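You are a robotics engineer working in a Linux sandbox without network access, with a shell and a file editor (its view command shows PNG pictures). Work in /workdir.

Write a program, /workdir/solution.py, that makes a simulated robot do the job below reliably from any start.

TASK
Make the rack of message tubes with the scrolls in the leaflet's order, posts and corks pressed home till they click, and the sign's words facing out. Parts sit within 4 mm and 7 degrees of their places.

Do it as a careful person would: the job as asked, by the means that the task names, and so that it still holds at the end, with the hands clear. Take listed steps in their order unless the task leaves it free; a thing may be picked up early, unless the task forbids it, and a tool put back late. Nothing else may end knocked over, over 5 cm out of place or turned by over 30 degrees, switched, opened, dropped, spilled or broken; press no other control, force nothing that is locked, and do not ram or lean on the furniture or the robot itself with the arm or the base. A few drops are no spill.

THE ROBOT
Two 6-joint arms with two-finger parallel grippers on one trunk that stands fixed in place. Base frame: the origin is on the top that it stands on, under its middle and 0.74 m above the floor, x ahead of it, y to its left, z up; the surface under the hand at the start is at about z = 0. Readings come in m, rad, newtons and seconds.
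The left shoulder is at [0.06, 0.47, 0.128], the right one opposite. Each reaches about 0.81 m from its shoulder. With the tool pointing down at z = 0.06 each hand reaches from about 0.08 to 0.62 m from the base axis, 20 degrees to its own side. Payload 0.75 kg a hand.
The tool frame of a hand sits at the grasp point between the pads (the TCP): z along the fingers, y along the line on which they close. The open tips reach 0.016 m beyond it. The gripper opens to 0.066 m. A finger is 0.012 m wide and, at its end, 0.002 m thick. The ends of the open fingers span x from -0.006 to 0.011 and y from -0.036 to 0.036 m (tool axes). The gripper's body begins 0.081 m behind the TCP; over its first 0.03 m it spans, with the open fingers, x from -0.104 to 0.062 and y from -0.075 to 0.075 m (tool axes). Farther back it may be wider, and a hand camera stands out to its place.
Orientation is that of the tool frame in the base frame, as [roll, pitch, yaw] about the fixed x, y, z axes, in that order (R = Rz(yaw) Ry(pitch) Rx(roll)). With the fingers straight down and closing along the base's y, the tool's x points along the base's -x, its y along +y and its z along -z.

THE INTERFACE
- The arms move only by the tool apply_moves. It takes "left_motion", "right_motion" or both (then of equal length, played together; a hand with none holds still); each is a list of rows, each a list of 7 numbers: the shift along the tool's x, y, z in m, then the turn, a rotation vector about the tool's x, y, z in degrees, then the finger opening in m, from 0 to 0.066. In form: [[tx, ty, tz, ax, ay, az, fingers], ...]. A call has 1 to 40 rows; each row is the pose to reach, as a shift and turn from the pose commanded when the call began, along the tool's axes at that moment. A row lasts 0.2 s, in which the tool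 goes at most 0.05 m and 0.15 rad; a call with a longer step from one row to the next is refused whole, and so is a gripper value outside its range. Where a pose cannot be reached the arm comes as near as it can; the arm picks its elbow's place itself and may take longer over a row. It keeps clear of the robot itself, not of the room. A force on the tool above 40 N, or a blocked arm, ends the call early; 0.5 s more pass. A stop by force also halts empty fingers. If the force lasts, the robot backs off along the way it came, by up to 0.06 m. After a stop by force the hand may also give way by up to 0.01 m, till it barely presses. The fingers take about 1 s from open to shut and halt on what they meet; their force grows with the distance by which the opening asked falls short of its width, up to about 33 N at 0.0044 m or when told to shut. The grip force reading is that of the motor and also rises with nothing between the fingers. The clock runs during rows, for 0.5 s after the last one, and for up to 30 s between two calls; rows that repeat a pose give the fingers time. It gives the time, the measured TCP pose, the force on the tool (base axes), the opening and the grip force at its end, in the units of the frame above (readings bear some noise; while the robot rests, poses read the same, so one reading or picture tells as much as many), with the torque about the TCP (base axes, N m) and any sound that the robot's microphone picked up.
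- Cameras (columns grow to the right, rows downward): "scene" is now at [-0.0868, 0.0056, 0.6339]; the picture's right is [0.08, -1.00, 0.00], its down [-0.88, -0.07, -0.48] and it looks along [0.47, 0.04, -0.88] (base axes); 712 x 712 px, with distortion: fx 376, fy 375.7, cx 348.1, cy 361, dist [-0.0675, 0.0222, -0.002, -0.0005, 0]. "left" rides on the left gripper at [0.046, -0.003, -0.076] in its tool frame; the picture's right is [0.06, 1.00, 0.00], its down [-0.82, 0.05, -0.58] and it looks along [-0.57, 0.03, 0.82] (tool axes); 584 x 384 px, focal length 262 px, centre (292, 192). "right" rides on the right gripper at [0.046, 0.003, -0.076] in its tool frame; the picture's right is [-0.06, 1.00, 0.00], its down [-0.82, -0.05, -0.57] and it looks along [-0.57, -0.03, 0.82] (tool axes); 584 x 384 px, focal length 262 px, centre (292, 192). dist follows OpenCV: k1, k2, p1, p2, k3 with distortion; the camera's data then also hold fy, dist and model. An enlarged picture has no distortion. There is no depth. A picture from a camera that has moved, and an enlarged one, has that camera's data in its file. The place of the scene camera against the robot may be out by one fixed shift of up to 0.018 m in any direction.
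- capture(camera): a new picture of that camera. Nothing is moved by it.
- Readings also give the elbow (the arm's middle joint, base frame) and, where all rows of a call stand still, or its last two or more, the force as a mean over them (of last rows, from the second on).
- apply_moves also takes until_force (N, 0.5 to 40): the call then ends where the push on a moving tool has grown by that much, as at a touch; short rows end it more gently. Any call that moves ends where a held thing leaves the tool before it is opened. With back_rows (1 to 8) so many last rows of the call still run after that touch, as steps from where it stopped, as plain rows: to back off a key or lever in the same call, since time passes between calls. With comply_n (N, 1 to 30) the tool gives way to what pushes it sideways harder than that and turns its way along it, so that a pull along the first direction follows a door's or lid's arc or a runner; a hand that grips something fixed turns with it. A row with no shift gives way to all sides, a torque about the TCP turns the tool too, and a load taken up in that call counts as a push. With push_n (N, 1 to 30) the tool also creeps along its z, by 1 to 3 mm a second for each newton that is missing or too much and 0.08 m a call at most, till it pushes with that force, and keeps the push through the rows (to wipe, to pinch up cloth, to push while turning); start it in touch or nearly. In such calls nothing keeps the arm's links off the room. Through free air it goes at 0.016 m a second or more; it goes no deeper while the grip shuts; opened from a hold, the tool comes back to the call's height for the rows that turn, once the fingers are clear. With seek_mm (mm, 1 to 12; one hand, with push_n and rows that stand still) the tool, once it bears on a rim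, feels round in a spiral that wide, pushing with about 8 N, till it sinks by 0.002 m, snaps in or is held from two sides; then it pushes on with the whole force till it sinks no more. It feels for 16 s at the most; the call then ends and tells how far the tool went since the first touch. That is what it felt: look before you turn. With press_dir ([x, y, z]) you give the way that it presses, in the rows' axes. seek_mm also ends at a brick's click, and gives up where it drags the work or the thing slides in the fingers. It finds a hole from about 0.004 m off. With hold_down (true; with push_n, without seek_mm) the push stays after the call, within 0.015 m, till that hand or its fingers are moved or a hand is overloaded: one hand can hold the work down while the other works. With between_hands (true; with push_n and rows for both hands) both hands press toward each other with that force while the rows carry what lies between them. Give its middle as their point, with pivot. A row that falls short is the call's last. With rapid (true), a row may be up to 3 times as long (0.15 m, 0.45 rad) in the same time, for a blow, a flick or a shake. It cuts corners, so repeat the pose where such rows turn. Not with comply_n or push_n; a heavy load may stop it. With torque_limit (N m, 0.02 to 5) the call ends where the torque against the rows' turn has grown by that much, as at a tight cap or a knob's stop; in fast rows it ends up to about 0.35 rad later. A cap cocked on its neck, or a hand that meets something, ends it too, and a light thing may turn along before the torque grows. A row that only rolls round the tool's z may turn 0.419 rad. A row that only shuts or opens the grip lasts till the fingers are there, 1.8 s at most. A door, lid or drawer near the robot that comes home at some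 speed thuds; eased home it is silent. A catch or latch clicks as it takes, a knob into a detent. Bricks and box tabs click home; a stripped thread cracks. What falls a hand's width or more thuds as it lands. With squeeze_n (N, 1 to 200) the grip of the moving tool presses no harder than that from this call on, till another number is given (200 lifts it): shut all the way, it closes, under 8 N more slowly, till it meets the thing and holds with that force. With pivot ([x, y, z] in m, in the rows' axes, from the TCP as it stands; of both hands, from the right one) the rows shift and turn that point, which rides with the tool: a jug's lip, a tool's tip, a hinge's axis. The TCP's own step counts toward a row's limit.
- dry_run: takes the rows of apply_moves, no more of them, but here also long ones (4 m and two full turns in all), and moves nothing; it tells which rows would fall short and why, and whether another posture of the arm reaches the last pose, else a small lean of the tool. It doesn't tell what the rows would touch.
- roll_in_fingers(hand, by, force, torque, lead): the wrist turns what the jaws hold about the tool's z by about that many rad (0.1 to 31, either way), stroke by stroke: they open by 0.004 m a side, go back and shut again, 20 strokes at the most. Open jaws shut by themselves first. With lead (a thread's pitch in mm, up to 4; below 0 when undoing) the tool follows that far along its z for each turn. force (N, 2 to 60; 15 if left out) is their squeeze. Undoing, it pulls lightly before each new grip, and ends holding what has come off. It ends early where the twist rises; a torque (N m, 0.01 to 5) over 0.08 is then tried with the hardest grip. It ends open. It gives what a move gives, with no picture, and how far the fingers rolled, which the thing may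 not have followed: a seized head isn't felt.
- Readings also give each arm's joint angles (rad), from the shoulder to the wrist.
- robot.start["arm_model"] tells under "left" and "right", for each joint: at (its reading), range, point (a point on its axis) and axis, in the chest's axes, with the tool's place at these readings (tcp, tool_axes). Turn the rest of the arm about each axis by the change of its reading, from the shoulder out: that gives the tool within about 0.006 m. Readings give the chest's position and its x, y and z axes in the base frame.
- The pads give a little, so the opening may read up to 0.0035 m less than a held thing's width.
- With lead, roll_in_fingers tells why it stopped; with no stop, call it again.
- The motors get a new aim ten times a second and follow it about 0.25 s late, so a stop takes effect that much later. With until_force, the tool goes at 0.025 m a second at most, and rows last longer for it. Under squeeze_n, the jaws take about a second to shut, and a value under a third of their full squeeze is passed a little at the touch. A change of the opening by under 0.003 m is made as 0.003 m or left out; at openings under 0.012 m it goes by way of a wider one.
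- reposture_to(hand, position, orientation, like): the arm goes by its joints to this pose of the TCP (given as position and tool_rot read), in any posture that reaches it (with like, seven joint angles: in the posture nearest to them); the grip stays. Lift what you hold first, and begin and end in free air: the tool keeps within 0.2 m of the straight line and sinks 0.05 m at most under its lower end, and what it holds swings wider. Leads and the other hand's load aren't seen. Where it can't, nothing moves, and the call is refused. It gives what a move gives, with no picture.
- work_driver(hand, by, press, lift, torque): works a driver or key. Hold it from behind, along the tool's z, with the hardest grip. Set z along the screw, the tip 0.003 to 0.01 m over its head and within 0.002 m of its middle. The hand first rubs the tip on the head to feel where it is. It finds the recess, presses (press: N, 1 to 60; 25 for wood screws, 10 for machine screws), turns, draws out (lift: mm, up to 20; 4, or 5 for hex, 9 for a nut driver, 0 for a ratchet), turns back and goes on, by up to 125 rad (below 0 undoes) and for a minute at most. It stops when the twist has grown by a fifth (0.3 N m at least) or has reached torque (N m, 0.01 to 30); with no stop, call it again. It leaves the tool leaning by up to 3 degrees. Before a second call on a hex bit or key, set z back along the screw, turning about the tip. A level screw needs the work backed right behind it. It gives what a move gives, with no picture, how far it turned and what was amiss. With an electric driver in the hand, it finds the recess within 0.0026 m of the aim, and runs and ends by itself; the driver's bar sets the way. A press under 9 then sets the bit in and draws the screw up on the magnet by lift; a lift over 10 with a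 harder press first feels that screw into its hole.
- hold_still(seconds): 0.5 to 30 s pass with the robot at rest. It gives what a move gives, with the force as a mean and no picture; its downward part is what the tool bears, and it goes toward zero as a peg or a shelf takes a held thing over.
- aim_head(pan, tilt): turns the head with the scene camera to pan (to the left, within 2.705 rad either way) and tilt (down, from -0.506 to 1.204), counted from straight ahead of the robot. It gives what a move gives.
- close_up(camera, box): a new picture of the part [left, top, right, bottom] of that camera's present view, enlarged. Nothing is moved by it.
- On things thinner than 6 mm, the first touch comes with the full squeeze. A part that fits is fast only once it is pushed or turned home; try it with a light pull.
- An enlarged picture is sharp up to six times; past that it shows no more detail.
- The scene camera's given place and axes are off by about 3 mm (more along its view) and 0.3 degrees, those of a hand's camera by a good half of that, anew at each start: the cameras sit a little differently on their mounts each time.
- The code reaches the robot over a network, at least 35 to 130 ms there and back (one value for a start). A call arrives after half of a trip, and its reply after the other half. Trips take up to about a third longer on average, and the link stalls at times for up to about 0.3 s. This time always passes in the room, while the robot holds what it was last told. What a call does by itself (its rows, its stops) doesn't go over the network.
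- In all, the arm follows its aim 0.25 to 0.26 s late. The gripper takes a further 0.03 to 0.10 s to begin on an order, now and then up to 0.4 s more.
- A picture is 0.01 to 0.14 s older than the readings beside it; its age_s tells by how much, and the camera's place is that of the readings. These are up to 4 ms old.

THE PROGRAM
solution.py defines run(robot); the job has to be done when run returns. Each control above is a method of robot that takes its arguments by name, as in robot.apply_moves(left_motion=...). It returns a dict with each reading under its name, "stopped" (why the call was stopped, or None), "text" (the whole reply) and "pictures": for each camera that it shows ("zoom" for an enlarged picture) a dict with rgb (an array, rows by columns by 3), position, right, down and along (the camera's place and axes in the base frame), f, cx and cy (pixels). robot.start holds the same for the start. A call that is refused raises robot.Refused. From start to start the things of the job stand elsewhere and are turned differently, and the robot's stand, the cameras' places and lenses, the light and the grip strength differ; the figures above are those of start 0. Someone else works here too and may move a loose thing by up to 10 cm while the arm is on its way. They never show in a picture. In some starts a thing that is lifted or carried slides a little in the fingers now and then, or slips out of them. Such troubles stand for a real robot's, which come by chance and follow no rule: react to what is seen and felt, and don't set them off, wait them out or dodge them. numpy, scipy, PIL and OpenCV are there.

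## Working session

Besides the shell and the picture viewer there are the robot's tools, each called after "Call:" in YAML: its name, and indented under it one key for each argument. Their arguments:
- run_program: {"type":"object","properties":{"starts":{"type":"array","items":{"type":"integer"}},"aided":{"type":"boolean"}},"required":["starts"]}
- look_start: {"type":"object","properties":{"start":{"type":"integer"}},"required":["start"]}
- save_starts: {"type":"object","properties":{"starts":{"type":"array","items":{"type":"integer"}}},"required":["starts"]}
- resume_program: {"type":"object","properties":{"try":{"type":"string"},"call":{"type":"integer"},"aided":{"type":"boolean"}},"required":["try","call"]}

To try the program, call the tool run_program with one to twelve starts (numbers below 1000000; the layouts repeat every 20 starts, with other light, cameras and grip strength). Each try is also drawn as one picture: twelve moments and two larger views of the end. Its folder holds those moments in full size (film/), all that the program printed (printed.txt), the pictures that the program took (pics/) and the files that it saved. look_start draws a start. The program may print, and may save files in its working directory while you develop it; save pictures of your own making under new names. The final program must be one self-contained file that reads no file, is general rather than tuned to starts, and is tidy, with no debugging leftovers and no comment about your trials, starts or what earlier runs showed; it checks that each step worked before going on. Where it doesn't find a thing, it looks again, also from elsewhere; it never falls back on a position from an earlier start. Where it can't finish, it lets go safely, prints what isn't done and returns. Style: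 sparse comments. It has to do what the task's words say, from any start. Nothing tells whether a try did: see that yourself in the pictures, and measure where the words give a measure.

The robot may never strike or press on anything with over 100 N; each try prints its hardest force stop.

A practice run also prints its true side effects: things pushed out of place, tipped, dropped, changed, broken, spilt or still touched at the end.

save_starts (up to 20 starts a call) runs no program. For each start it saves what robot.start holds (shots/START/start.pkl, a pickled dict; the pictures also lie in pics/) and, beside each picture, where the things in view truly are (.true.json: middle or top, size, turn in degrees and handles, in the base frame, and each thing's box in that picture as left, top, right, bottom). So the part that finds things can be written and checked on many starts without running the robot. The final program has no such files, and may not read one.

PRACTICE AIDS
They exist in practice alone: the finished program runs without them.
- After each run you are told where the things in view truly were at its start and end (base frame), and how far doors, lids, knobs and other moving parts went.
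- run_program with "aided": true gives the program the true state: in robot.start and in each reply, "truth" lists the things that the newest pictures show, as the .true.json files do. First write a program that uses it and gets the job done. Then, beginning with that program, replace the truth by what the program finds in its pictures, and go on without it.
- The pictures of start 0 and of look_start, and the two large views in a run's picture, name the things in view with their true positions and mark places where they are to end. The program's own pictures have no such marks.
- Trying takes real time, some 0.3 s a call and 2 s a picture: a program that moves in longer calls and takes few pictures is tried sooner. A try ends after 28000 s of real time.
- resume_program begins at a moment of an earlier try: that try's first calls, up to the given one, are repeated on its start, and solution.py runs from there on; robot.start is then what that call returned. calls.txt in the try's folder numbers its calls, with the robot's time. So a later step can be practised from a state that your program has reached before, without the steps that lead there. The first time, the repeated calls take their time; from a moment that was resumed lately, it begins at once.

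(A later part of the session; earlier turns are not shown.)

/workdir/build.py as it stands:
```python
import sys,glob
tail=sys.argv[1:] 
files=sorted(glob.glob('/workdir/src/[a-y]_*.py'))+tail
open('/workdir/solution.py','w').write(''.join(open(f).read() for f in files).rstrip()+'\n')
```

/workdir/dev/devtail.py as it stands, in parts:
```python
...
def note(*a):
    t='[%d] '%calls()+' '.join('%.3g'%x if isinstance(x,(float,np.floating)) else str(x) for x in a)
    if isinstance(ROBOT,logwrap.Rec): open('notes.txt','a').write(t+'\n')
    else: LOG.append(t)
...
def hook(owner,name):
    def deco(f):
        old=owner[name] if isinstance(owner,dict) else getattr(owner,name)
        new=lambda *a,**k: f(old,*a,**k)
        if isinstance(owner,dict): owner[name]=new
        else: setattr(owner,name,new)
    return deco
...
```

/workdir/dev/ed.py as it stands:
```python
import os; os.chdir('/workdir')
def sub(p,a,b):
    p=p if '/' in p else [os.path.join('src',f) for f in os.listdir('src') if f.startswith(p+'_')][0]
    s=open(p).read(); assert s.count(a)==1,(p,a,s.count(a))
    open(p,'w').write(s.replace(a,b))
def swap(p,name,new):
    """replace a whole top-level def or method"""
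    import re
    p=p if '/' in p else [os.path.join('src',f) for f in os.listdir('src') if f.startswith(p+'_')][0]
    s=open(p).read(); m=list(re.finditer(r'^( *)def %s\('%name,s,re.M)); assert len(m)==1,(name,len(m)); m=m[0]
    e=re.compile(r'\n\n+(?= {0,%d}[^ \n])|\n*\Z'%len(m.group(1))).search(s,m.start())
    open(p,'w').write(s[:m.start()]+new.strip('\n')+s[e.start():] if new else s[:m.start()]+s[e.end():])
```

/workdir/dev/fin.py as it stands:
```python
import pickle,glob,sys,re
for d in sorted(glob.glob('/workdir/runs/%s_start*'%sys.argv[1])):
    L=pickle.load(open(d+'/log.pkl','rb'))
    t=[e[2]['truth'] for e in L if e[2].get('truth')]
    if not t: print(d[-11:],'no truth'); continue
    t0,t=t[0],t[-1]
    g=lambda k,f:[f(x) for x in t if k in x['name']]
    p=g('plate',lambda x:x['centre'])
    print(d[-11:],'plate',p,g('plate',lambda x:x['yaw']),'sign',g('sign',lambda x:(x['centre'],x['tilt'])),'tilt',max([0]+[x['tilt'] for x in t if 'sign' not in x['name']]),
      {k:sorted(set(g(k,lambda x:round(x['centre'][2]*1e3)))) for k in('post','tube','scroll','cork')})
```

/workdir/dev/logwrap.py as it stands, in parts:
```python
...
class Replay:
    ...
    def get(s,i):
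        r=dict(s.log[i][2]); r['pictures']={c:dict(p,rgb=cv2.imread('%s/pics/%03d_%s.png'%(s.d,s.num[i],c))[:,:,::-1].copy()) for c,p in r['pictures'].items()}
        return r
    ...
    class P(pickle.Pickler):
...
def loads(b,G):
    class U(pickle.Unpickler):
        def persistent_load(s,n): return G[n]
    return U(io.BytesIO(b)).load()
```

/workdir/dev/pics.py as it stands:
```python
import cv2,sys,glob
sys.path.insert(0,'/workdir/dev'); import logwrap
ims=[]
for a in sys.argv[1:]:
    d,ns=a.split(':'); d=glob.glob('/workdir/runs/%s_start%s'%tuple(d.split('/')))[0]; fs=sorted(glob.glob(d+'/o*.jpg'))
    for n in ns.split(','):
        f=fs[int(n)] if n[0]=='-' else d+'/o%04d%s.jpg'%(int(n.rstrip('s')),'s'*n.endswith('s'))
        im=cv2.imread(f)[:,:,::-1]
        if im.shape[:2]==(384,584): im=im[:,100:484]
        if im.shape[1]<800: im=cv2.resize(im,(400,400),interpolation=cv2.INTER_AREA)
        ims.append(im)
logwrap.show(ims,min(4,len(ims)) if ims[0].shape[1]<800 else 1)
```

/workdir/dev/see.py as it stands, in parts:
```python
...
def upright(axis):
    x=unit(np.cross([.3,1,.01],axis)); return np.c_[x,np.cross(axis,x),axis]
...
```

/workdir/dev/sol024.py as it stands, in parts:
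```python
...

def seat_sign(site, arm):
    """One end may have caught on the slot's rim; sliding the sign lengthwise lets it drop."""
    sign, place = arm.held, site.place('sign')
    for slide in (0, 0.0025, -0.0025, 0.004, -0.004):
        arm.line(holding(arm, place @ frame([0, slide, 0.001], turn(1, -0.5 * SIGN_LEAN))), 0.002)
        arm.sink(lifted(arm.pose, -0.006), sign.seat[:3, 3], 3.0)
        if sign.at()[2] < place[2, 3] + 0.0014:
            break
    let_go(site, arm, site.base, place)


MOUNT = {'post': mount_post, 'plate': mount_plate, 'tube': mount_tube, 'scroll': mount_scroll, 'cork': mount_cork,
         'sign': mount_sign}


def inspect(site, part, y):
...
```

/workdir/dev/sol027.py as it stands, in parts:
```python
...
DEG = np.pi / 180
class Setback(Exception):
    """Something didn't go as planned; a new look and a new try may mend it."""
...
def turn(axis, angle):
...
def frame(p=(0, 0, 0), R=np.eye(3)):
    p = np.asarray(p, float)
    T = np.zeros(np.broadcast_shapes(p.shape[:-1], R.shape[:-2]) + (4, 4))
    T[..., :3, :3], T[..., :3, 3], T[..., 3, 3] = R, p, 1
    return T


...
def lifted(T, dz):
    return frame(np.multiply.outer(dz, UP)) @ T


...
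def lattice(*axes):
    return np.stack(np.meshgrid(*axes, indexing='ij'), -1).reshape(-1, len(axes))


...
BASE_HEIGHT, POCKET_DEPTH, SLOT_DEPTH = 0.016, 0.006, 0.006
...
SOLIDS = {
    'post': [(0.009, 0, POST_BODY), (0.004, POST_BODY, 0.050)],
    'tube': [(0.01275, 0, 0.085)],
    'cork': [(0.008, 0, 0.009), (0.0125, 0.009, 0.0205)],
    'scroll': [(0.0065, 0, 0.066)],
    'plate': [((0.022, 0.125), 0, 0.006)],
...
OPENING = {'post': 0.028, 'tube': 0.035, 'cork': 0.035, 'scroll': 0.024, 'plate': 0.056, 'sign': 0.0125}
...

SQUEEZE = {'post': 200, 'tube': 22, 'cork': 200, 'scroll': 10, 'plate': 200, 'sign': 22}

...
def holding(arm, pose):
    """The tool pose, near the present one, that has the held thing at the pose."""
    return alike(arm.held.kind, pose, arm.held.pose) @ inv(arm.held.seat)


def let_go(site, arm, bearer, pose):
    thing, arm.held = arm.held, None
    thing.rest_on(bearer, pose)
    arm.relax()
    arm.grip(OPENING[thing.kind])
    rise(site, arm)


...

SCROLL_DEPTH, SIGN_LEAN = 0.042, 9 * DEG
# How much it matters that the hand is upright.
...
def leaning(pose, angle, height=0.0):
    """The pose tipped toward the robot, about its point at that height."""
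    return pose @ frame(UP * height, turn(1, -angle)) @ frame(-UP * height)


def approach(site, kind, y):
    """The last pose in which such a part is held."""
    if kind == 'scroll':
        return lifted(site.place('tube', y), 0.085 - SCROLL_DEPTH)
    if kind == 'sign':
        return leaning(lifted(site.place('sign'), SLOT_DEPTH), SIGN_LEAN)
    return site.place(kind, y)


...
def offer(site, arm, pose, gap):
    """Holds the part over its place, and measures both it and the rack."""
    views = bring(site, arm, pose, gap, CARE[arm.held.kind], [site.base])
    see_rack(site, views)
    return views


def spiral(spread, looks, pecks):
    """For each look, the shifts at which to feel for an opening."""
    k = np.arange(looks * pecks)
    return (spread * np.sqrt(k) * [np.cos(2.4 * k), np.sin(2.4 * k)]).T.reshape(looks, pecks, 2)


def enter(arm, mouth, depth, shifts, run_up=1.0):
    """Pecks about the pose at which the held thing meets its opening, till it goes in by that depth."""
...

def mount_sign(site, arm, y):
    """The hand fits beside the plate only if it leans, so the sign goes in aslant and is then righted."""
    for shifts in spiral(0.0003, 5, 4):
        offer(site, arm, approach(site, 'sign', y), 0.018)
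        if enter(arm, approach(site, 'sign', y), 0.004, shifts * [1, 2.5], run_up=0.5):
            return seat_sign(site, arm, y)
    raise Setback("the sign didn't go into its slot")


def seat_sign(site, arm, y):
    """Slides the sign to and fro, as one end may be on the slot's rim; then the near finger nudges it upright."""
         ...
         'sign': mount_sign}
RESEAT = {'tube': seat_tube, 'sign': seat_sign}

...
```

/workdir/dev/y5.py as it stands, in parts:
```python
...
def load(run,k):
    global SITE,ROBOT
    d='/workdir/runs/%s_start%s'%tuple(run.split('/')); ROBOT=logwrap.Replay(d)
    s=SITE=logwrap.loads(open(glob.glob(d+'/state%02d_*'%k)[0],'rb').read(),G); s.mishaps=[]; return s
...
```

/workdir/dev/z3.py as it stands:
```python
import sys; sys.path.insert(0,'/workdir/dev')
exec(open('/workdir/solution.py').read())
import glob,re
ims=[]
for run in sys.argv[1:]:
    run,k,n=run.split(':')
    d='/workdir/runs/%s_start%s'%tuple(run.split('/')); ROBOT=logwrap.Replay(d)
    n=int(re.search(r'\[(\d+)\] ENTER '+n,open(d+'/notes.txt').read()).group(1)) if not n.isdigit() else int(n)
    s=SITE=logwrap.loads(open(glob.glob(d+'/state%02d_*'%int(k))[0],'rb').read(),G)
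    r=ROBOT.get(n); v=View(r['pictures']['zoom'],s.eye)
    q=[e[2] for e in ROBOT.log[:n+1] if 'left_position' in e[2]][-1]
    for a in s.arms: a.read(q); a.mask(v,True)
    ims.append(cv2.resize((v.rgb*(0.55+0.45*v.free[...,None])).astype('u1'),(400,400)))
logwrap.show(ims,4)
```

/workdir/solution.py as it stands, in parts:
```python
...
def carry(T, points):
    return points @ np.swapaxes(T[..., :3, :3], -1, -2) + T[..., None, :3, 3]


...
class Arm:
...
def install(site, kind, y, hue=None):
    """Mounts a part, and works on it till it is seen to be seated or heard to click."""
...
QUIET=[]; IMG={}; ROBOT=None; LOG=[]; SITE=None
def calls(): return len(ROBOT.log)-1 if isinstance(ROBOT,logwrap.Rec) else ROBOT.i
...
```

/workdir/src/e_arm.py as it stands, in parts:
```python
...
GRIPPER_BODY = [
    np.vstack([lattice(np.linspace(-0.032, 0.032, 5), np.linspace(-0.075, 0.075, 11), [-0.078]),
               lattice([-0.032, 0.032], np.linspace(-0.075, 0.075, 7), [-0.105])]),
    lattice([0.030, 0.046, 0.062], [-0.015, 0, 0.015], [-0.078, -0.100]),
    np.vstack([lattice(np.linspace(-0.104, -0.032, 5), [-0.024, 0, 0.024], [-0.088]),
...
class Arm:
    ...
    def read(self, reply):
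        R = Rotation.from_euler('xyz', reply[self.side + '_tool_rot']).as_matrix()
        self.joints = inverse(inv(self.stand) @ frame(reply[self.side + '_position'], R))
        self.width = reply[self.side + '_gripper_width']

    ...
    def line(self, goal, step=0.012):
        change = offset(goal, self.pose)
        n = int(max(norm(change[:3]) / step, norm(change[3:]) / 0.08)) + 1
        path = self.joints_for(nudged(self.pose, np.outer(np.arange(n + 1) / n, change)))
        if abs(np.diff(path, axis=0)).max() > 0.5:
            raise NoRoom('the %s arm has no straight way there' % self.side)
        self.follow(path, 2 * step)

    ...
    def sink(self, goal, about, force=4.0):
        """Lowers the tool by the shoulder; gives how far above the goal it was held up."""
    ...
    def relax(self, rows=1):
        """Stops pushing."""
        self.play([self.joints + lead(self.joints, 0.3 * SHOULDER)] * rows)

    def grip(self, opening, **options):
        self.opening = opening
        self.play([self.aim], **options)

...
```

View /workdir/v/a.png

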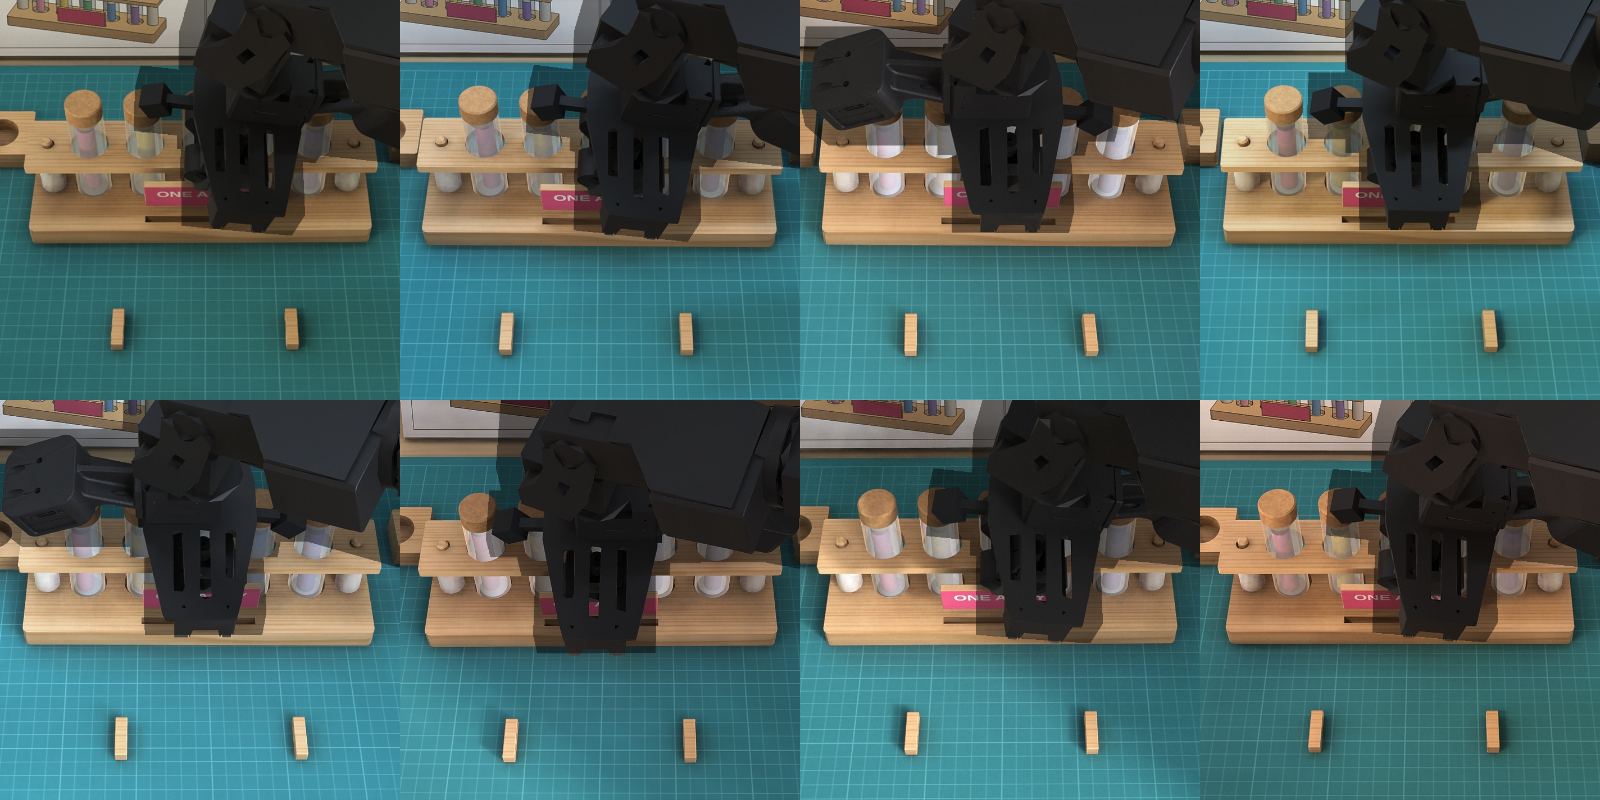

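```bash
cd /workdir; export OMP_NUM_THREADS=1 OPENBLAS_NUM_THREADS=1; cat > /tmp/e1.py <<'EOF'
exec(open('/workdir/dev/ed.py').read())
sub('e','''    np.vstack([lattice(np.linspace(-0.032, 0.032, 5), np.linspace(-0.075, 0.075, 11), [-0.078]),
               lattice([-0.032, 0.032], np.linspace(-0.075, 0.075, 7), [-0.105])]),
''','''    np.vstack([lattice(np.linspace(-1, 1, 5) * (0.035 - 0.2 * abs(y)), [y], [-0.078, -0.105])
               for y in np.linspace(-0.075, 0.075, 11)]),
''')
sub('i','SCROLL_DEPTH, SIGN_LEAN = 0.042, 9 * DEG','SCROLL_DEPTH, SIGN_LEAN, SIGN_SKEW = 0.042, 9 * DEG, 5 * DEG')
sub('i','''def approach(site, kind, y):''','''def cornered(place, depth, slide, skew=SIGN_SKEW):
    """The leaning sign, skewed so that its left corner is lowest: at that depth, and that far from the slot's end."""
    corner = frame([0, SOLIDS['sign'][0][0][1], 0])
    return leaning(lifted(place, SLOT_DEPTH - depth), SIGN_LEAN) @ corner @ frame([0, -slide, 0], turn(0, -skew)) @ inv(corner)


def approach(site, kind, y):''')
sub('i',"return leaning(lifted(site.place('sign'), SLOT_DEPTH), SIGN_LEAN)","return cornered(site.place('sign'), 0, 0.0045)")
swap('i','mount_sign','''def mount_sign(site, arm, y):
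    """The hand fits beside the plate only if it leans, so the sign goes in aslant, and by one corner first."""
    for shifts in spiral(0.0004, 6, 4):
        offer(site, arm, approach(site, 'sign', y), 0.018)
        if enter(arm, approach(site, 'sign', y), 0.005, shifts, run_up=0.5) and seat_sign(site, arm):
            return
    raise Setback("the sign didn't go into its slot")
''')
swap('i','seat_sign','''def seat_sign(site, arm):
    """Slides the corner up to the slot's end and lowers the other; then the near finger nudges the sign upright."""
    sign, place = arm.held, site.place('sign')
    place = place @ frame([(inv(place) @ sign.pose)[0, 3], 0, 0])
    for slide, skew in ((0.003, SIGN_SKEW), (-0.002, SIGN_SKEW), (-0.002, 0)):
        arm.line(holding(arm, cornered(place, 0.004, slide, skew)), 0.002)
    if arm.sink(holding(arm, cornered(place, SLOT_DEPTH + 0.002, 0, 0)), sign.seat[:3, 3], 3.0) > 0.004:
        return False
    arm.relax()
    arm.grip(OPENING['sign'])
    slack = arm.opening / 2 - sign.radius
    arm.line(holding(arm, leaning(place @ frame([slack - 0.0005, 0, 0.001]), 22 * DEG, 0.0245)), 0.002)
    let_go(site, arm, site.base, site.place('sign'))
    return True
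''')
sub('h',"'plate': 200, 'sign': 22}","'plate': 200, 'sign': 200}")
sub('i',"RESEAT = {'tube': seat_tube, 'sign': seat_sign}","RESEAT = {'tube': seat_tube, 'sign': mount_sign}")
EOF
python3 /tmp/e1.py; python3 build.py dev/devtail.py; python3 dev/z3.py 027/49:20:sign 027/50:20:sign 027/53:20:sign 027/54:20:sign 027/55:20:sign 027/58:20:sign 027/59:20:sign 024/41:20:sign; ls /workdir/runs/027_start{49,50,53,54,55,58,59}/state20* /workdir/runs/024_start4*/state20* | tee dev/resume.txt
```

```text
/workdir/runs/024_start40/state20_613.pkl
/workdir/runs/024_start41/state20_604.pkl
/workdir/runs/024_start42/state20_642.pkl
/workdir/runs/024_start43/state20_694.pkl
/workdir/runs/024_start44/state20_673.pkl
/workdir/runs/024_start45/state20_613.pkl
/workdir/runs/024_start46/state20_626.pkl
/workdir/runs/024_start47/state20_623.pkl
/workdir/runs/027_start49/state20_772.pkl
/workdir/runs/027_start50/state20_600.pkl
/workdir/runs/027_start53/state20_613.pkl
/workdir/runs/027_start54/state20_678.pkl
/workdir/runs/027_start55/state20_765.pkl
/workdir/runs/027_start58/state20_622.pkl
/workdir/runs/027_start59/state20_589.pkl
```

View /workdir/v/a.png

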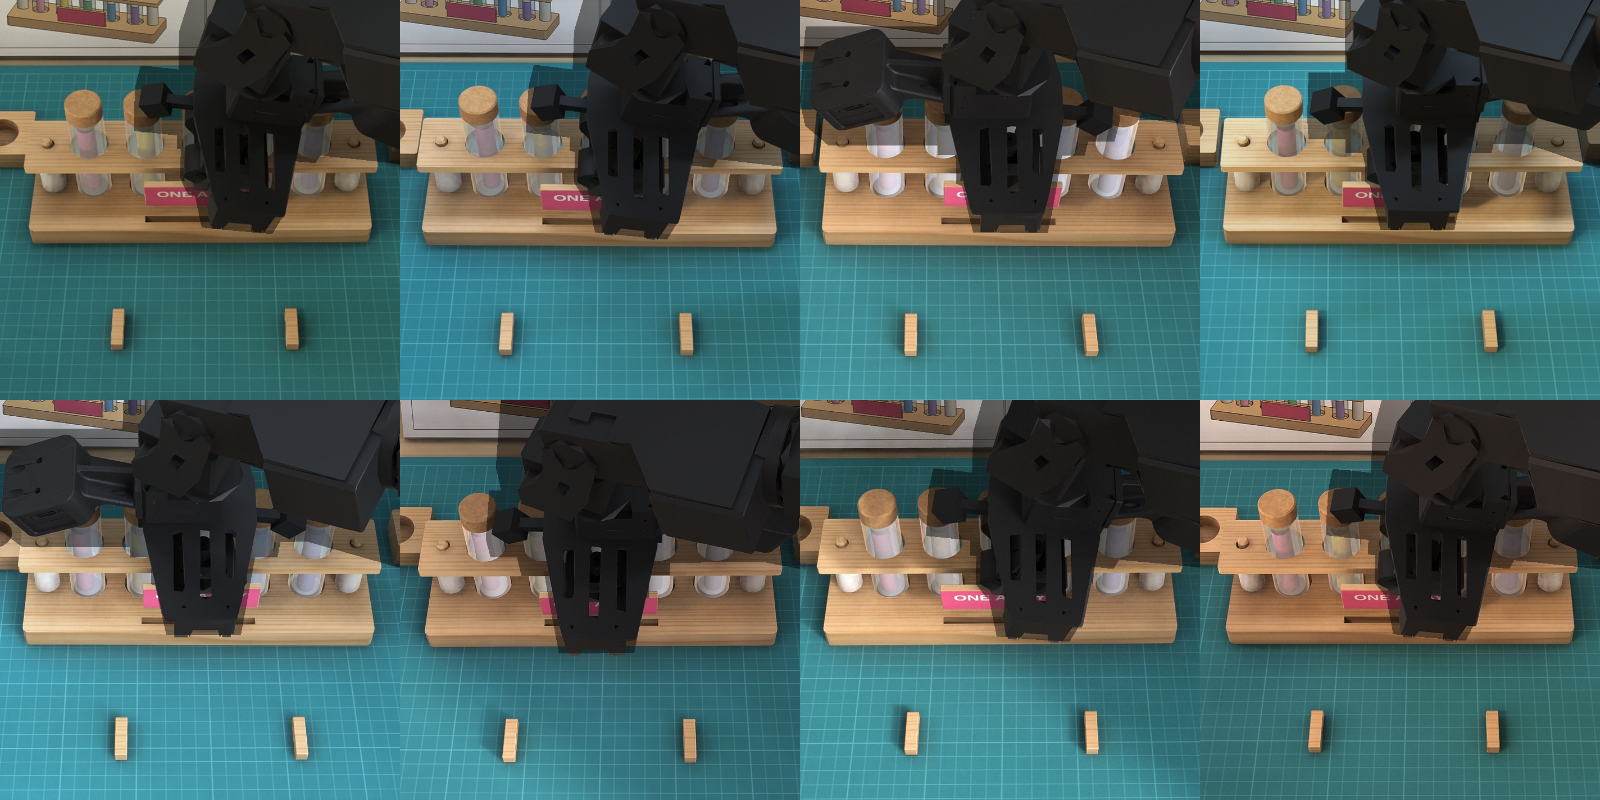

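Call:
resume_program:
  try: "027_start53"
  call: 613
  aided: true

```text
start 53: the program ran to its end; ended at 1104 s after 38 calls; force stops 0; side effects: none; picture: runs/028_start53/film.png
truly, at the start (base frame, m): rack top plate middle [0.27, -0.035, 0.021], turned -90.0 degrees; message tube middle [0.512, 0.26, 0.053], turned -117.0 degrees; pink message scroll middle [0.437, -0.342, 0.046], turned -90.0 degrees; message tube middle [0.387, 0.346, 0.053], turned 104.0 degrees; yellow message scroll middle [0.437, -0.201, 0.046], turned -90.0 degrees; message tube middle [0.334, 0.316, 0.053], turned 161.0 degrees; green message scroll middle [0.437, -0.389, 0.046], turned -90.0 degrees; message tube middle [0.498, 0.09, 0.053], turned 21.0 degrees; blue message scroll middle [0.437, -0.248, 0.046], turned -90.0 degrees; message tube middle [0.395, 0.147, 0.053], turned -18.0 degrees; purple message scroll middle [0.437, -0.295, 0.046], turned -90.0 degrees; rack sign middle [0.27, -0.275, 0.025], turned -90.0 degrees; rack post middle [0.31, 0.176, 0.019], turned 72.0 degrees; rack post middle [0.168, -0.063, 0.009], turned 44.0 degrees; cork stopper middle [0.479, 0.36, 0.021], turned 80.0 degrees; cork stopper middle [0.508, 0.211, 0.021], turned 152.0 degrees
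truly, at the end (base frame, m): rack top plate middle [0.39, -0.036, 0.069], turned -90.0 degrees; message tube middle [0.389, -0.076, 0.063], turned -138.0 degrees; pink message scroll middle [0.39, 0.044, 0.057], turned -40.0 degrees; message tube middle [0.39, 0.044, 0.063], turned 63.0 degrees; yellow message scroll middle [0.39, 0.002, 0.057], turned -47.0 degrees; message tube middle [0.39, 0.004, 0.063], turned 130.0 degrees; green message scroll middle [0.388, -0.037, 0.057], turned -50.0 degrees; message tube middle [0.388, -0.115, 0.063], turned 10.0 degrees; blue message scroll middle [0.389, -0.077, 0.057], turned -90.0 degrees; message tube middle [0.388, -0.036, 0.063], turned -40.0 degrees; purple message scroll middle [0.388, -0.116, 0.057], turned -73.0 degrees; rack sign middle [0.355, -0.036, 0.035], turned -90.0 degrees; rack post middle [0.39, 0.074, 0.051], turned -115.0 degrees; rack post middle [0.388, -0.146, 0.051], turned -165.0 degrees; cork stopper middle [0.388, -0.115, 0.107], turned -13.0 degrees; cork stopper middle [0.39, 0.044, 0.107], turned 141.0 degrees
```

Call:
resume_program:
  try: "027_start50"
  call: 600
  aided: true

```text
start 50: the program ran to its end; ended at 1102 s after 61 calls; force stops 0; side effects: none; picture: runs/029_start50/film.png
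truly, at the start (base frame, m): rack top plate middle [0.27, 0.015, 0.021], turned -90.0 degrees; message tube middle [0.376, 0.286, 0.053], turned -69.0 degrees; pink message scroll middle [0.437, -0.292, 0.046], turned -90.0 degrees; message tube middle [0.362, 0.401, 0.053], turned 125.0 degrees; yellow message scroll middle [0.437, -0.151, 0.046], turned -90.0 degrees; message tube middle [0.501, 0.343, 0.053], turned 25.0 degrees; green message scroll middle [0.437, -0.339, 0.046], turned -90.0 degrees; message tube middle [0.473, 0.048, 0.053], turned 146.0 degrees; blue message scroll middle [0.437, -0.198, 0.046], turned -90.0 degrees; message tube middle [0.502, 0.216, 0.053], turned -172.0 degrees; purple message scroll middle [0.437, -0.245, 0.046], turned -90.0 degrees; rack sign middle [0.27, -0.225, 0.025], turned -90.0 degrees; rack post middle [0.213, 0.087, 0.019], turned -114.0 degrees; rack post middle [0.248, 0.194, 0.019], turned 115.0 degrees; cork stopper middle [0.487, 0.268, 0.021], turned -96.0 degrees; cork stopper middle [0.501, 0.407, 0.021], turned 124.0 degrees
truly, at the end (base frame, m): rack top plate middle [0.391, 0.019, 0.069], turned -90.0 degrees; message tube middle [0.391, 0.018, 0.063], turned -99.0 degrees; pink message scroll middle [0.394, 0.098, 0.057], turned 59.0 degrees; message tube middle [0.391, 0.099, 0.063], turned 83.0 degrees; yellow message scroll middle [0.392, 0.058, 0.057], turned -60.0 degrees; message tube middle [0.39, 0.059, 0.063], turned -6.0 degrees; green message scroll middle [0.393, 0.016, 0.057], turned -58.0 degrees; message tube middle [0.389, -0.061, 0.063], turned 135.0 degrees; blue message scroll middle [0.392, -0.021, 0.057], turned -50.0 degrees; message tube middle [0.39, -0.021, 0.063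], turned 157.0 degrees; purple message scroll middle [0.39, -0.061, 0.057], turned -100.0 degrees; rack sign middle [0.357, 0.02, 0.035], turned -91.0 degrees; rack post middle [0.389, -0.091, 0.051], turned 136.0 degrees; rack post middle [0.392, 0.129, 0.051], turned -54.0 degrees; cork stopper middle [0.39, 0.059, 0.107], turned -156.0 degrees; cork stopper middle [0.391, 0.099, 0.107], turned 73.0 degrees
```

```bash
cd /workdir; ls -dt runs/* | head -3; for d in $(ls -dt runs/* | head -2); do echo $d; cut -c1-150 $d/notes.txt | head -70; done
```

```text
runs/029_start50
runs/028_start53
runs/027_start50
runs/029_start50
[0] STEP 20 sign 0
[0] PLAN sign cost 3.73 right from [ -94.9 -239.9   24.7] up 1.0 pitch 12 goal cpu 0.0
[3]   fit sign r7 [  0.3   0.4  -0.2  -0.6  -1.1 -12.8] 0.823 
[6]   sink 1 [ 0.2  0.  -0.4 -3.3  2.5 -1.4] push -0.5 snap
[7]   grip 0 4
[12]   fit sign r4 [-0.7 -0.5 -0.1  0.6 -0.9 -4.5] 0.637 
[12]   fit sign r12 [ 0.  -0.  -0.   0.  -0.4 -0.6] 0.635 
[12]   fit base r5 [-0.1 -0.1  0.3  0.2  0.1  0.5] 0.642 
[12] ENTER sign right tilt 11
[13]   peck [ 1.2 -0.5 -1.1  2.   2.4 -0.9] push -0.4
[14]   peck [-0.1  1.6  0.1  2.7 -1.6 -3. ] push -1.3
[15]   peck [ 2.2 -0.1  2.1  2.9 -1.6 -1.2] push 0.4
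[17]   sink 2 [ 2.  -1.4  1.   1.8 -3.6 -0.1] push 5.3 snap
[17] ENTERED 1
[22]   sink 2 [-0.5  4.1  6.6 11.4 -3.3  9.9] push 4.1 snap
[26]   fit sign r4 [ 0.  -0.   0.6 -0.   2.7 -2.2] 0.587 
[26]   fit sign r12 [ -0.2  -0.2   0.8 -18.1   0.6  -1.7] 0.593 
[26]   fit base r5 [0.2 0.2 0.2 0.7 0.9 0.1] 0.645 
[26] ENTER sign right tilt 11
[27]   peck [-0.6  0.2 -1.3 -1.9 -3.6  0.8] push -0.2
[28]   peck [ 1.9 -1.6 -0.4 -2.8 -1.5 -6.4] push -0.3
[29]   peck [ 0.   0.3 -0.9  1.1 -3.7 -0.9] push 0.2
[30]   sink 1 [-1.7  0.4  0.6 -0.9 -1.7  0.6] push 0.6 snap
[30] ENTERED 1
[35]   sink 2 [ 3.2  2.5  5.1  7.4 -5.2 -3.1] push 5.4 snap
[39]   fit sign r4 [-0.3 -0.1 -0.3  0.6  3.6  6.5] 0.546 
[39]   fit sign r12 [  0.4  -0.2  -2.3 -19.5   9.9  -4.7] 0.642 
[39]   fit base r5 [ 1.2  3.1  0.5 -0.  -0.2 -3.6] 0.625 
[39] ENTER sign right tilt 11
[40]   peck [-0.9 -0.  -1.8 -1.5  0.7  1.2] push -0.4
[41]   peck [ 2.9 -0.6 -1.8 -2.5 -1.2 -5.1] push -3.2
[42]   peck [-0.3  0.7 -0.6 -2.5 -1.3  2.3] push -1.6
[43]   sink 1 [-0.1  0.9 -0.6 -5.5 -1.2  3.7] push -1.7 snap
[43] ENTERED 1
[48]   sink 2 [ 0.8  2.2  2.3  0.8  1.1 -2.8] push 3.5 snap
[50]   grip 12.5 12.9
[51] LETGO sign [11.5  0.7  1.6]
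[53]   grip 12.5 12.9
[56]   fit base r5 [ 1.7  2.1  0.1  0.  -0.1 -3.1] 0.659 
[56] INSPECT sign 1 0.483
[56] RECOVER
[58]   grip 20.9 21.1
runs/028_start53
[0] STEP 20 sign 0
[0] PLAN sign cost 2.05 right from [ -95.1 -239.9   24.9] up 1.0 pitch 12 goal cpu 0.0
[3]   fit sign r7 [ 0.1 -0.1 -0.1 -0.   0.  -2.8] 0.918 
[6]   sink 1 [-1.6 -1.5 -0.2 -7.8  5.1 -2.2] push 3.6 snap
[7]   grip 0 3.9
[12]   fit sign r4 [ 0.6  1.   0.4 -1.3 -6.2 -3.2] 0.602 
[12]   fit sign r12 [ 0.1  0.1  0.1 -5.5 -9.5 -3.5] 0.692 
[12]   fit base r5 [-0.1  0.1  0.1  0.2 -0.4 -0.6] 0.591 
[12] ENTER sign right tilt 11
[13]   peck [ 0.4 -1.1  1.  -1.8 -0.1  0.9] push 1.3
[14]   peck [-0.5 -0.4  0.6  2.9 -2.6 -1. ] push 2.6
[15]   peck [ 1.7 -0.9  1.5  4.8 -5.6 -2.4] push 3.2
[15]   sink 0 [ 1.7 -0.3  3.5  4.8 -5.6 -2.3] push 3.2 snap
[16]   peck [-0.2  0.1  1.7  1.9 -0.6 -2. ] push 1.7
[17]   sink 1 [-1.   1.   2.9  1.9 -0.6 -1.5] push 4.5 snap
[18]   peck [ 0.8 -1.   0.5  0.2  1.7 -2. ] push 0.7
[20]   sink 2 [ 0.9 -1.5  0.4  2.2 -0.4  0.5] push 3.7 snap
[20] ENTERED 1
[25]   sink 2 [ 0.3  1.2  3.2  0.2  0.8 -3.4] push 4.0 snap
[27]   grip 12.5 12.9
[28] LETGO sign [10.9 -1.   0.5]
[30]   grip 12.5 12.9
[33]   fit base r5 [ 0.7  0.8  0.   0.2  1.6 -2.1] 0.587 
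[33] INSPECT sign 1 0.467
[33] RECOVER
[35]   grip 20.9 20.7
```

```bash
cd /workdir; export OMP_NUM_THREADS=1 OPENBLAS_NUM_THREADS=1; cat > dev/z2.py <<'EOF'
import sys; sys.path.insert(0,'/workdir/dev')
exec(open('/workdir/solution.py').read())
import glob
for run,src in [a.split(':') for a in sys.argv[1:]]:
    d='/workdir/runs/%s_start%s'%tuple(run.split('/'))
    f=glob.glob('/workdir/runs/%s_start%s/state20_*'%(src,run.split('/')[1]))[0]; ROBOT=logwrap.Replay(d); n=int(f[:-4].split('_')[-1]); ROBOT.i=n*(src==run[:3])
    s=SITE=logwrap.loads(open(f,'rb').read(),G); s.mishaps=[]; s.robot.robot=ROBOT; QUIET[:]=[1]; s.attempt=0
    def play(self,*a,_o=Arm.play,**k):
        _o(self,*a,**k)
        if self.held:
            T=inv(s.place('sign'))@self.held.pose; P=carry(T,np.array([[0,.04,0],[0,-.04,0]]))-[[0,.04,0],[0,-.04,0]]
            r=ROBOT.log[ROBOT.i][2]
            if P[0,2]<.008 and abs(P[0,1])<.02: print(calls(),sys._getframe(1).f_code.co_name[:5],'L',P[0]*1e3,'R',P[1]*1e3,'lean %.1f'%(np.arcsin(-T[0,2])/DEG),'push %.1f'%self.push,'lag',(self.aim-self.joints)*1e3,r[self.side+'_ft_force'])
    old=Arm.play; Arm.play=play
    try: install(s,'sign',0.0)
    except logwrap.Done as e: print(e)
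    Arm.play=old
EOF
python3 dev/z2.py 029/50:027 028/53:027; python3 dev/fin.py 028; python3 dev/fin.py 029; python3 dev/pics.py 029/50:12s,26s,39s,39
```

```text
15 sweep L [ 1.7 -5.   5.2] R [ 0.6 -4.7 11.8] lean 9.1 push 0.4 lag [ 3.2 -5.   7.4 -3.7 -8.4  8.4] [2.6, 4.9, 9.2]
16 sink L [ 2.4 -5.1  4.1] R [ 1.3 -4.8 10.8] lean 9.2 push 2.7 lag [ 3.6  0.   5.3 -1.7 -4.4  7.7] [0.0, 2.0, 9.4]
17 sink L [ 2.  -5.9  2.1] R [ 0.9 -5.6  8.8] lean 9.2 push 5.3 lag [ 3.4  5.5 -2.9 -0.9  2.   6.6] [2.8, 5.1, 11.1]
18 sweep L [ 2.  -3.6  1.7] R [ 0.7 -3.3  8.5] lean 9.2 push 1.4 lag [  2.2  -2.8 -22.8   4.3  10.7  -2.3] [-10.8, -21.5, -2.3]
19 sweep L [1.1 2.1 2.1] R [0.  2.4 8.9] lean 9.2 push 1.6 lag [  2.   -2.6 -22.1   4.2  10.6  -2.5] [-11.2, -21.7, -3.9]
20 sweep L [0.9 3.5 7.2] R [1.1 3.5 6.5] lean 9.1 push -14.6 lag [ -4.7 -37.    3.4  -0.6  -7.2  -3.4] [9.9, 20.5, 3.7]
21 sink L [1.1 4.5 5.8] R [1.6 4.6 4.6] lean 9.3 push 1.7 lag [-4.3 -2.  -4.7 -2.6  8.2  1.3] [-0.9, 2.3, 6.2]
22 sink L [0.6 4.1 5. ] R [1.4 4.1 4.1] lean 9.2 push 4.1 lag [-4.2  3.1 -2.6 -3.5  3.7  5.3] [-8.1, -10.9, 4.3]
29 sweep L [-1.3 -3.8  2.1] R [-2.3 -3.5  8.9] lean 9.2 push 0.2 lag [ 2.2 -5.4 -2.5  0.4  0.7  1.8] [-2.4, -4.0, 2.6]
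30 sink L [-1.7 -4.1  1.5] R [-2.8 -3.8  8.5] lean 9.1 push 0.6 lag [ 2.  -4.5 -1.9 -0.4 -1.6  1.2] [1.7, 3.5, 5.7]
31 sweep L [-1.7 -3.4  4.2] R [-2.8 -3.1 11. ] lean 8.9 push -2.5 lag [  2.5 -11.1 -12.4  -0.6  -1.2   3.6] [-5.5, -12.5, -1.4]
32 sweep L [-0.7  1.6  3.1] R [-2.   1.9 10. ] lean 8.9 push -0.2 lag [  6.5  -6.4 -10.8  -2.7   0.2   7.2] [-10.4, -23.7, -1.6]
33 sweep L [-0.9  2.3  3.8] R [-1.   2.3  3.7] lean 9.1 push -18.6 lag [ -2.2 -45.4   9.1   2.8 -11.7  -5.1] [10.7, 20.6, 1.2]
34 sink L [0.1 2.6 3.5] R [-0.1  2.6  3. ] lean 9.2 push 1.9 lag [-0.7 -1.5  4.6  2.2 -2.9 -5.3] [5.4, 10.1, 13.6]
35 sink L [1.  2.5 3.3] R [0.8 2.5 2.8] lean 9.3 push 5.4 lag [ 0.5  6.   2.6  3.   1.4 -5. ] [-0.9, -3.0, 9.9]
42 sweep L [-0.2 -3.2  2.3] R [-1.  -2.9  9.4] lean 9.1 push -1.6 lag [ 1.7 -9.4  6.4 -1.1 -8.4  5.6] [0.0, -2.6, 2.5]
43 sink L [-0.3 -3.6  0.2] R [-1.1 -3.3  7.5] lean 9.1 push -1.7 lag [ 1.3 -9.5  4.3  0.6 -6.6  4.7] [1.0, -0.8, 4.8]
44 sweep L [-0.4 -2.7  1. ] R [-1.7 -2.4  7.8] lean 8.8 push -19.1 lag [  1.1 -46.9  -1.8  -1.6  -2.    3.5] [13.0, 24.0, -0.5]
45 sweep L [-0.1  0.7  1.1] R [-1.3  1.   8.2] lean 8.7 push -0.3 lag [  6.5  -6.6 -16.6  -6.    2.2   5. ] [-12.1, -22.8, -2.8]
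46 sweep L [0.4 1.8 0.2] R [0.2 1.8 0.8] lean 9.0 push -21.8 lag [ -3.8 -52.7  12.    6.6 -15.1  -9.4] [10.7, 21.0, -0.3]
47 sink L [0.3 2.1 0.3] R [0.  2.1 0.3] lean 8.9 push 2.0 lag [-2.2 -1.4  2.5  1.2 -3.3 -6.7] [1.2, 4.3, 11.2]
48 sink L [0.3 2.2 0.3] R [0.  2.2 0.3] lean 8.9 push 3.5 lag [-2.3  1.8  3.1  1.2 -3.5 -6.8] [3.2, 6.9, 12.4]
49 relax L [0.6 2.2 1.8] R [0.3 2.2 1.8] lean 8.9 push -6.2 lag [  0.3 -19.   -2.2  -0.4  -7.    0.7] [-4.7, -6.5, 1.3]
50 grip L [0.5 3.6 2.2] R [0.3 3.6 1.8] lean 8.9 push -6.7 lag [  0.4 -20.1  -0.2  -4.   -3.9   1.8] [0.1, 0.0, 1.4]
51 sweep L [11.5  0.8  1.6] R [11.4  0.8  1.5] lean 21.9 push -19.6 lag [  3.2 -47.7   4.6  -8.   -5.9   4.9] [10.0, 20.1, -1.5]
15 sweep L [ 1.8 -4.8  4.7] R [ 0.5 -4.5 11.2] lean 9.3 push 3.2 lag [ 2.2  1.9 -4.5 -0.   1.2  4.6] [1.6, 0.6, 7.3]
16 sweep L [-0.8 -3.4  4.8] R [-2.1 -3.1 11.5] lean 9.0 push 1.7 lag [ 3.3 -1.2  2.2 -2.9 -7.7  3.3] [1.2, 0.1, 8.3]
17 sink L [-0.9 -3.5  4. ] R [-2.1 -3.2 10.7] lean 9.0 push 4.5 lag [ 3.3  4.5  0.2 -2.8 -5.2  3. ] [-0.4, -2.9, 7.3]
18 sweep L [ 0.7 -5.6  3.5] R [-0.5 -5.2 10.4] lean 8.9 push 0.7 lag [ 2.8 -3.1  1.7 -4.8 -7.7  7.6] [2.1, 2.9, 6.1]
19 sink L [ 0.8 -6.2  1.6] R [-0.3 -5.8  8.5] lean 9.0 push 2.9 lag [ 2.9  1.2 -5.3 -2.9  0.4  8.2] [2.0, 3.4, 8.8]
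20 sink L [ 0.9 -6.   1.5] R [-0.2 -5.7  8.2] lean 9.0 push 3.7 lag [ 3.4  2.9 -6.8 -4.1  3.3  8.9] [3.2, 3.5, 8.7]
21 sweep L [ 0.5 -3.   2.7] R [-0.8 -2.7  9.8] lean 9.1 push 0.1 lag [  2.   -4.3 -13.    2.8   0.8  -0.3] [-9.3, -17.0, -2.1]
22 sweep L [0.5 0.8 2.4] R [-0.9  1.1  9.3] lean 9.2 push 2.3 lag [  2.7   0.1 -22.3   6.7   7.9  -6.6] [-10.5, -19.0, -0.8]
23 sweep L [0.8 0.4 1.7] R [0.6 0.4 2.2] lean 9.2 push -18.6 lag [ -4.5 -41.1   1.6  11.  -10.9 -12.3] [10.5, 16.7, 0.1]
24 sink L [0.7 1.2 1.3] R [0.4 1.2 1.3] lean 9.0 push 1.4 lag [-2.4 -1.6 -1.3  2.2 -3.9 -7.7] [-5.5, -6.6, 4.1]
25 sink L [0.8 1.2 1.2] R [0.5 1.2 1.2] lean 9.0 push 4.0 lag [-2.2  3.6 -1.2  2.1 -3.8 -7.5] [-3.1, -3.9, 7.5]
26 relax L [0.8 0.8 1.3] R [0.5 0.8 1.3] lean 9.0 push -6.2 lag [  0.2 -16.7  -7.3   0.4  -2.    0.1] [-7.2, -10.1, -3.1]
27 grip L [1.  1.5 1.5] R [0.7 1.5 1.5] lean 9.1 push -6.6 lag [ -0.9 -17.5  -5.7   2.5  -1.1  -2.5] [2.6, 1.7, 1.1]
28 sweep L [10.8 -0.9  0.1] R [11.  -0.9  0.8] lean 21.4 push -20.7 lag [  3.8 -44.8   4.4 -16.2 -15.   15.5] [9.9, 17.5, -2.2]
028_start53 plate [[0.39, -0.036, 0.069]] [-90.0] sign [([0.355, -0.036, 0.035], 0)] tilt 0 {'post': [51], 'tube': [63], 'scroll': [57], 'cork': [107]}
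029_start50 plate [[0.391, 0.019, 0.069]] [-90.0] sign [([0.357, 0.02, 0.035], 0)] tilt 0 {'post': [51], 'tube': [63], 'scroll': [57], 'cork': [107]}
```

View /workdir/v/a.png

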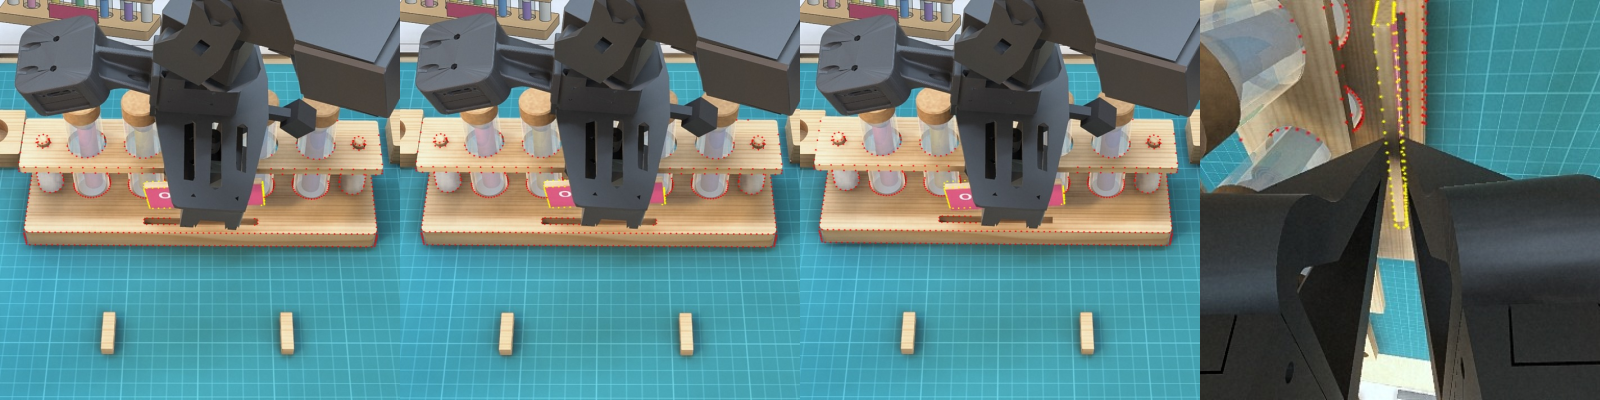

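```bash
cd /workdir; export OMP_NUM_THREADS=1 OPENBLAS_NUM_THREADS=1; cat > dev/signtail.py <<'EOF'


@hook(Arm,'play')
def _(old,s,*a,**k):
    old(s,*a,**k)
    if s.held and s.held.kind=='sign' and isinstance(ROBOT,logwrap.Rec):
        T=inv(SITE.place('sign'))@s.held.pose; P=carry(T,np.array([[0,.04,0],[0,-.04,0],[0,0,.015]]))-[[0,.04,0],[0,-.04,0],[0,0,.015]]
        if P[0,2]<.03 and abs(P[0,1])<.02:
            t=ROBOT.r.capture(camera='scene')['truth']
            g=[x for x in t if 'sign' in x['name']]; p=[x for x in t if 'plate' in x['name']][0]
            note('    ',sys._getframe(2).f_code.co_name[:5],'L',P[0]*1e3,'R',P[1]*1e3,'M',P[2]*1e3,'tilt %.1f'%(np.arccos(T[2,2])/DEG),'push %.1f'%s.push,'| true',
                 *([(np.array(g[0]['centre'])-[p['centre'][0]-.034,p['centre'][1],.035])*1e3,g[0]['tilt'],g[0]['yaw']] if g else []),p['centre'][:2])
EOF
python3 build.py dev/devtail.py dev/signtail.py; tail -5 solution.py | cut -c1-80; python3 -c "
import pickle
L=pickle.load(open('runs/029_start50/log.pkl','rb'))
print([x for x in L[-1][2].get('truth',[]) or [e[2]['truth'] for e in L if e[2].get('truth')][-1] if 'sign' in x['name']])"
```

```text
        if P[0,2]<.03 and abs(P[0,1])<.02:
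            t=ROBOT.r.capture(camera='scene')['truth']
            g=[x for x in t if 'sign' in x['name']]; p=[x for x in t if 'plate' 
            note('    ',sys._getframe(2).f_code.co_name[:5],'L',P[0]*1e3,'R',P[1
                 *([(np.array(g[0]['centre'])-[p['centre'][0]-.034,p['centre'][1
[{'name': 'rack sign', 'centre': [0.357, 0.02, 0.035], 'size': [0.08, 0.005, 0.03], 'yaw': -91.0, 'tilt': 0, 'foot_top_z': [0.02, 0.05]}]
```

Call:
resume_program:
  try: "027_start50"
  call: 600
  aided: true

```text
start 50: the program ran to its end; ended at 1071 s after 53 calls; force stops 0; side effects: none; picture: runs/030_start50/film.png
truly, at the start (base frame, m): rack top plate middle [0.27, 0.015, 0.021], turned -90.0 degrees; message tube middle [0.376, 0.286, 0.053], turned -69.0 degrees; pink message scroll middle [0.437, -0.292, 0.046], turned -90.0 degrees; message tube middle [0.362, 0.401, 0.053], turned 125.0 degrees; yellow message scroll middle [0.437, -0.151, 0.046], turned -90.0 degrees; message tube middle [0.501, 0.343, 0.053], turned 25.0 degrees; green message scroll middle [0.437, -0.339, 0.046], turned -90.0 degrees; message tube middle [0.473, 0.048, 0.053], turned 146.0 degrees; blue message scroll middle [0.437, -0.198, 0.046], turned -90.0 degrees; message tube middle [0.502, 0.216, 0.053], turned -172.0 degrees; purple message scroll middle [0.437, -0.245, 0.046], turned -90.0 degrees; rack sign middle [0.27, -0.225, 0.025], turned -90.0 degrees; rack post middle [0.213, 0.087, 0.019], turned -114.0 degrees; rack post middle [0.248, 0.194, 0.019], turned 115.0 degrees; cork stopper middle [0.487, 0.268, 0.021], turned -96.0 degrees; cork stopper middle [0.501, 0.407, 0.021], turned 124.0 degrees
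truly, at the end (base frame, m): rack top plate middle [0.39, 0.016, 0.069], turned -90.0 degrees; message tube middle [0.389, 0.015, 0.063], turned -98.0 degrees; pink message scroll middle [0.392, 0.095, 0.057], turned 60.0 degrees; message tube middle [0.389, 0.096, 0.063], turned 83.0 degrees; yellow message scroll middle [0.391, 0.055, 0.057], turned -60.0 degrees; message tube middle [0.389, 0.056, 0.063], turned -6.0 degrees; green message scroll middle [0.391, 0.013, 0.057], turned -57.0 degrees; message tube middle [0.388, -0.064, 0.063], turned 135.0 degrees; blue message scroll middle [0.39, -0.024, 0.057], turned -49.0 degrees; message tube middle [0.388, -0.024, 0.063], turned 157.0 degrees; purple message scroll middle [0.389, -0.064, 0.057], turned -100.0 degrees; rack sign middle [0.355, 0.017, 0.035], turned -90.0 degrees; rack post middle [0.388, -0.094, 0.051], turned 136.0 degrees; rack post middle [0.39, 0.126, 0.051], turned -54.0 degrees; cork stopper middle [0.389, 0.056, 0.107], turned -156.0 degrees; cork stopper middle [0.389, 0.096, 0.107], turned 73.0 degrees
```

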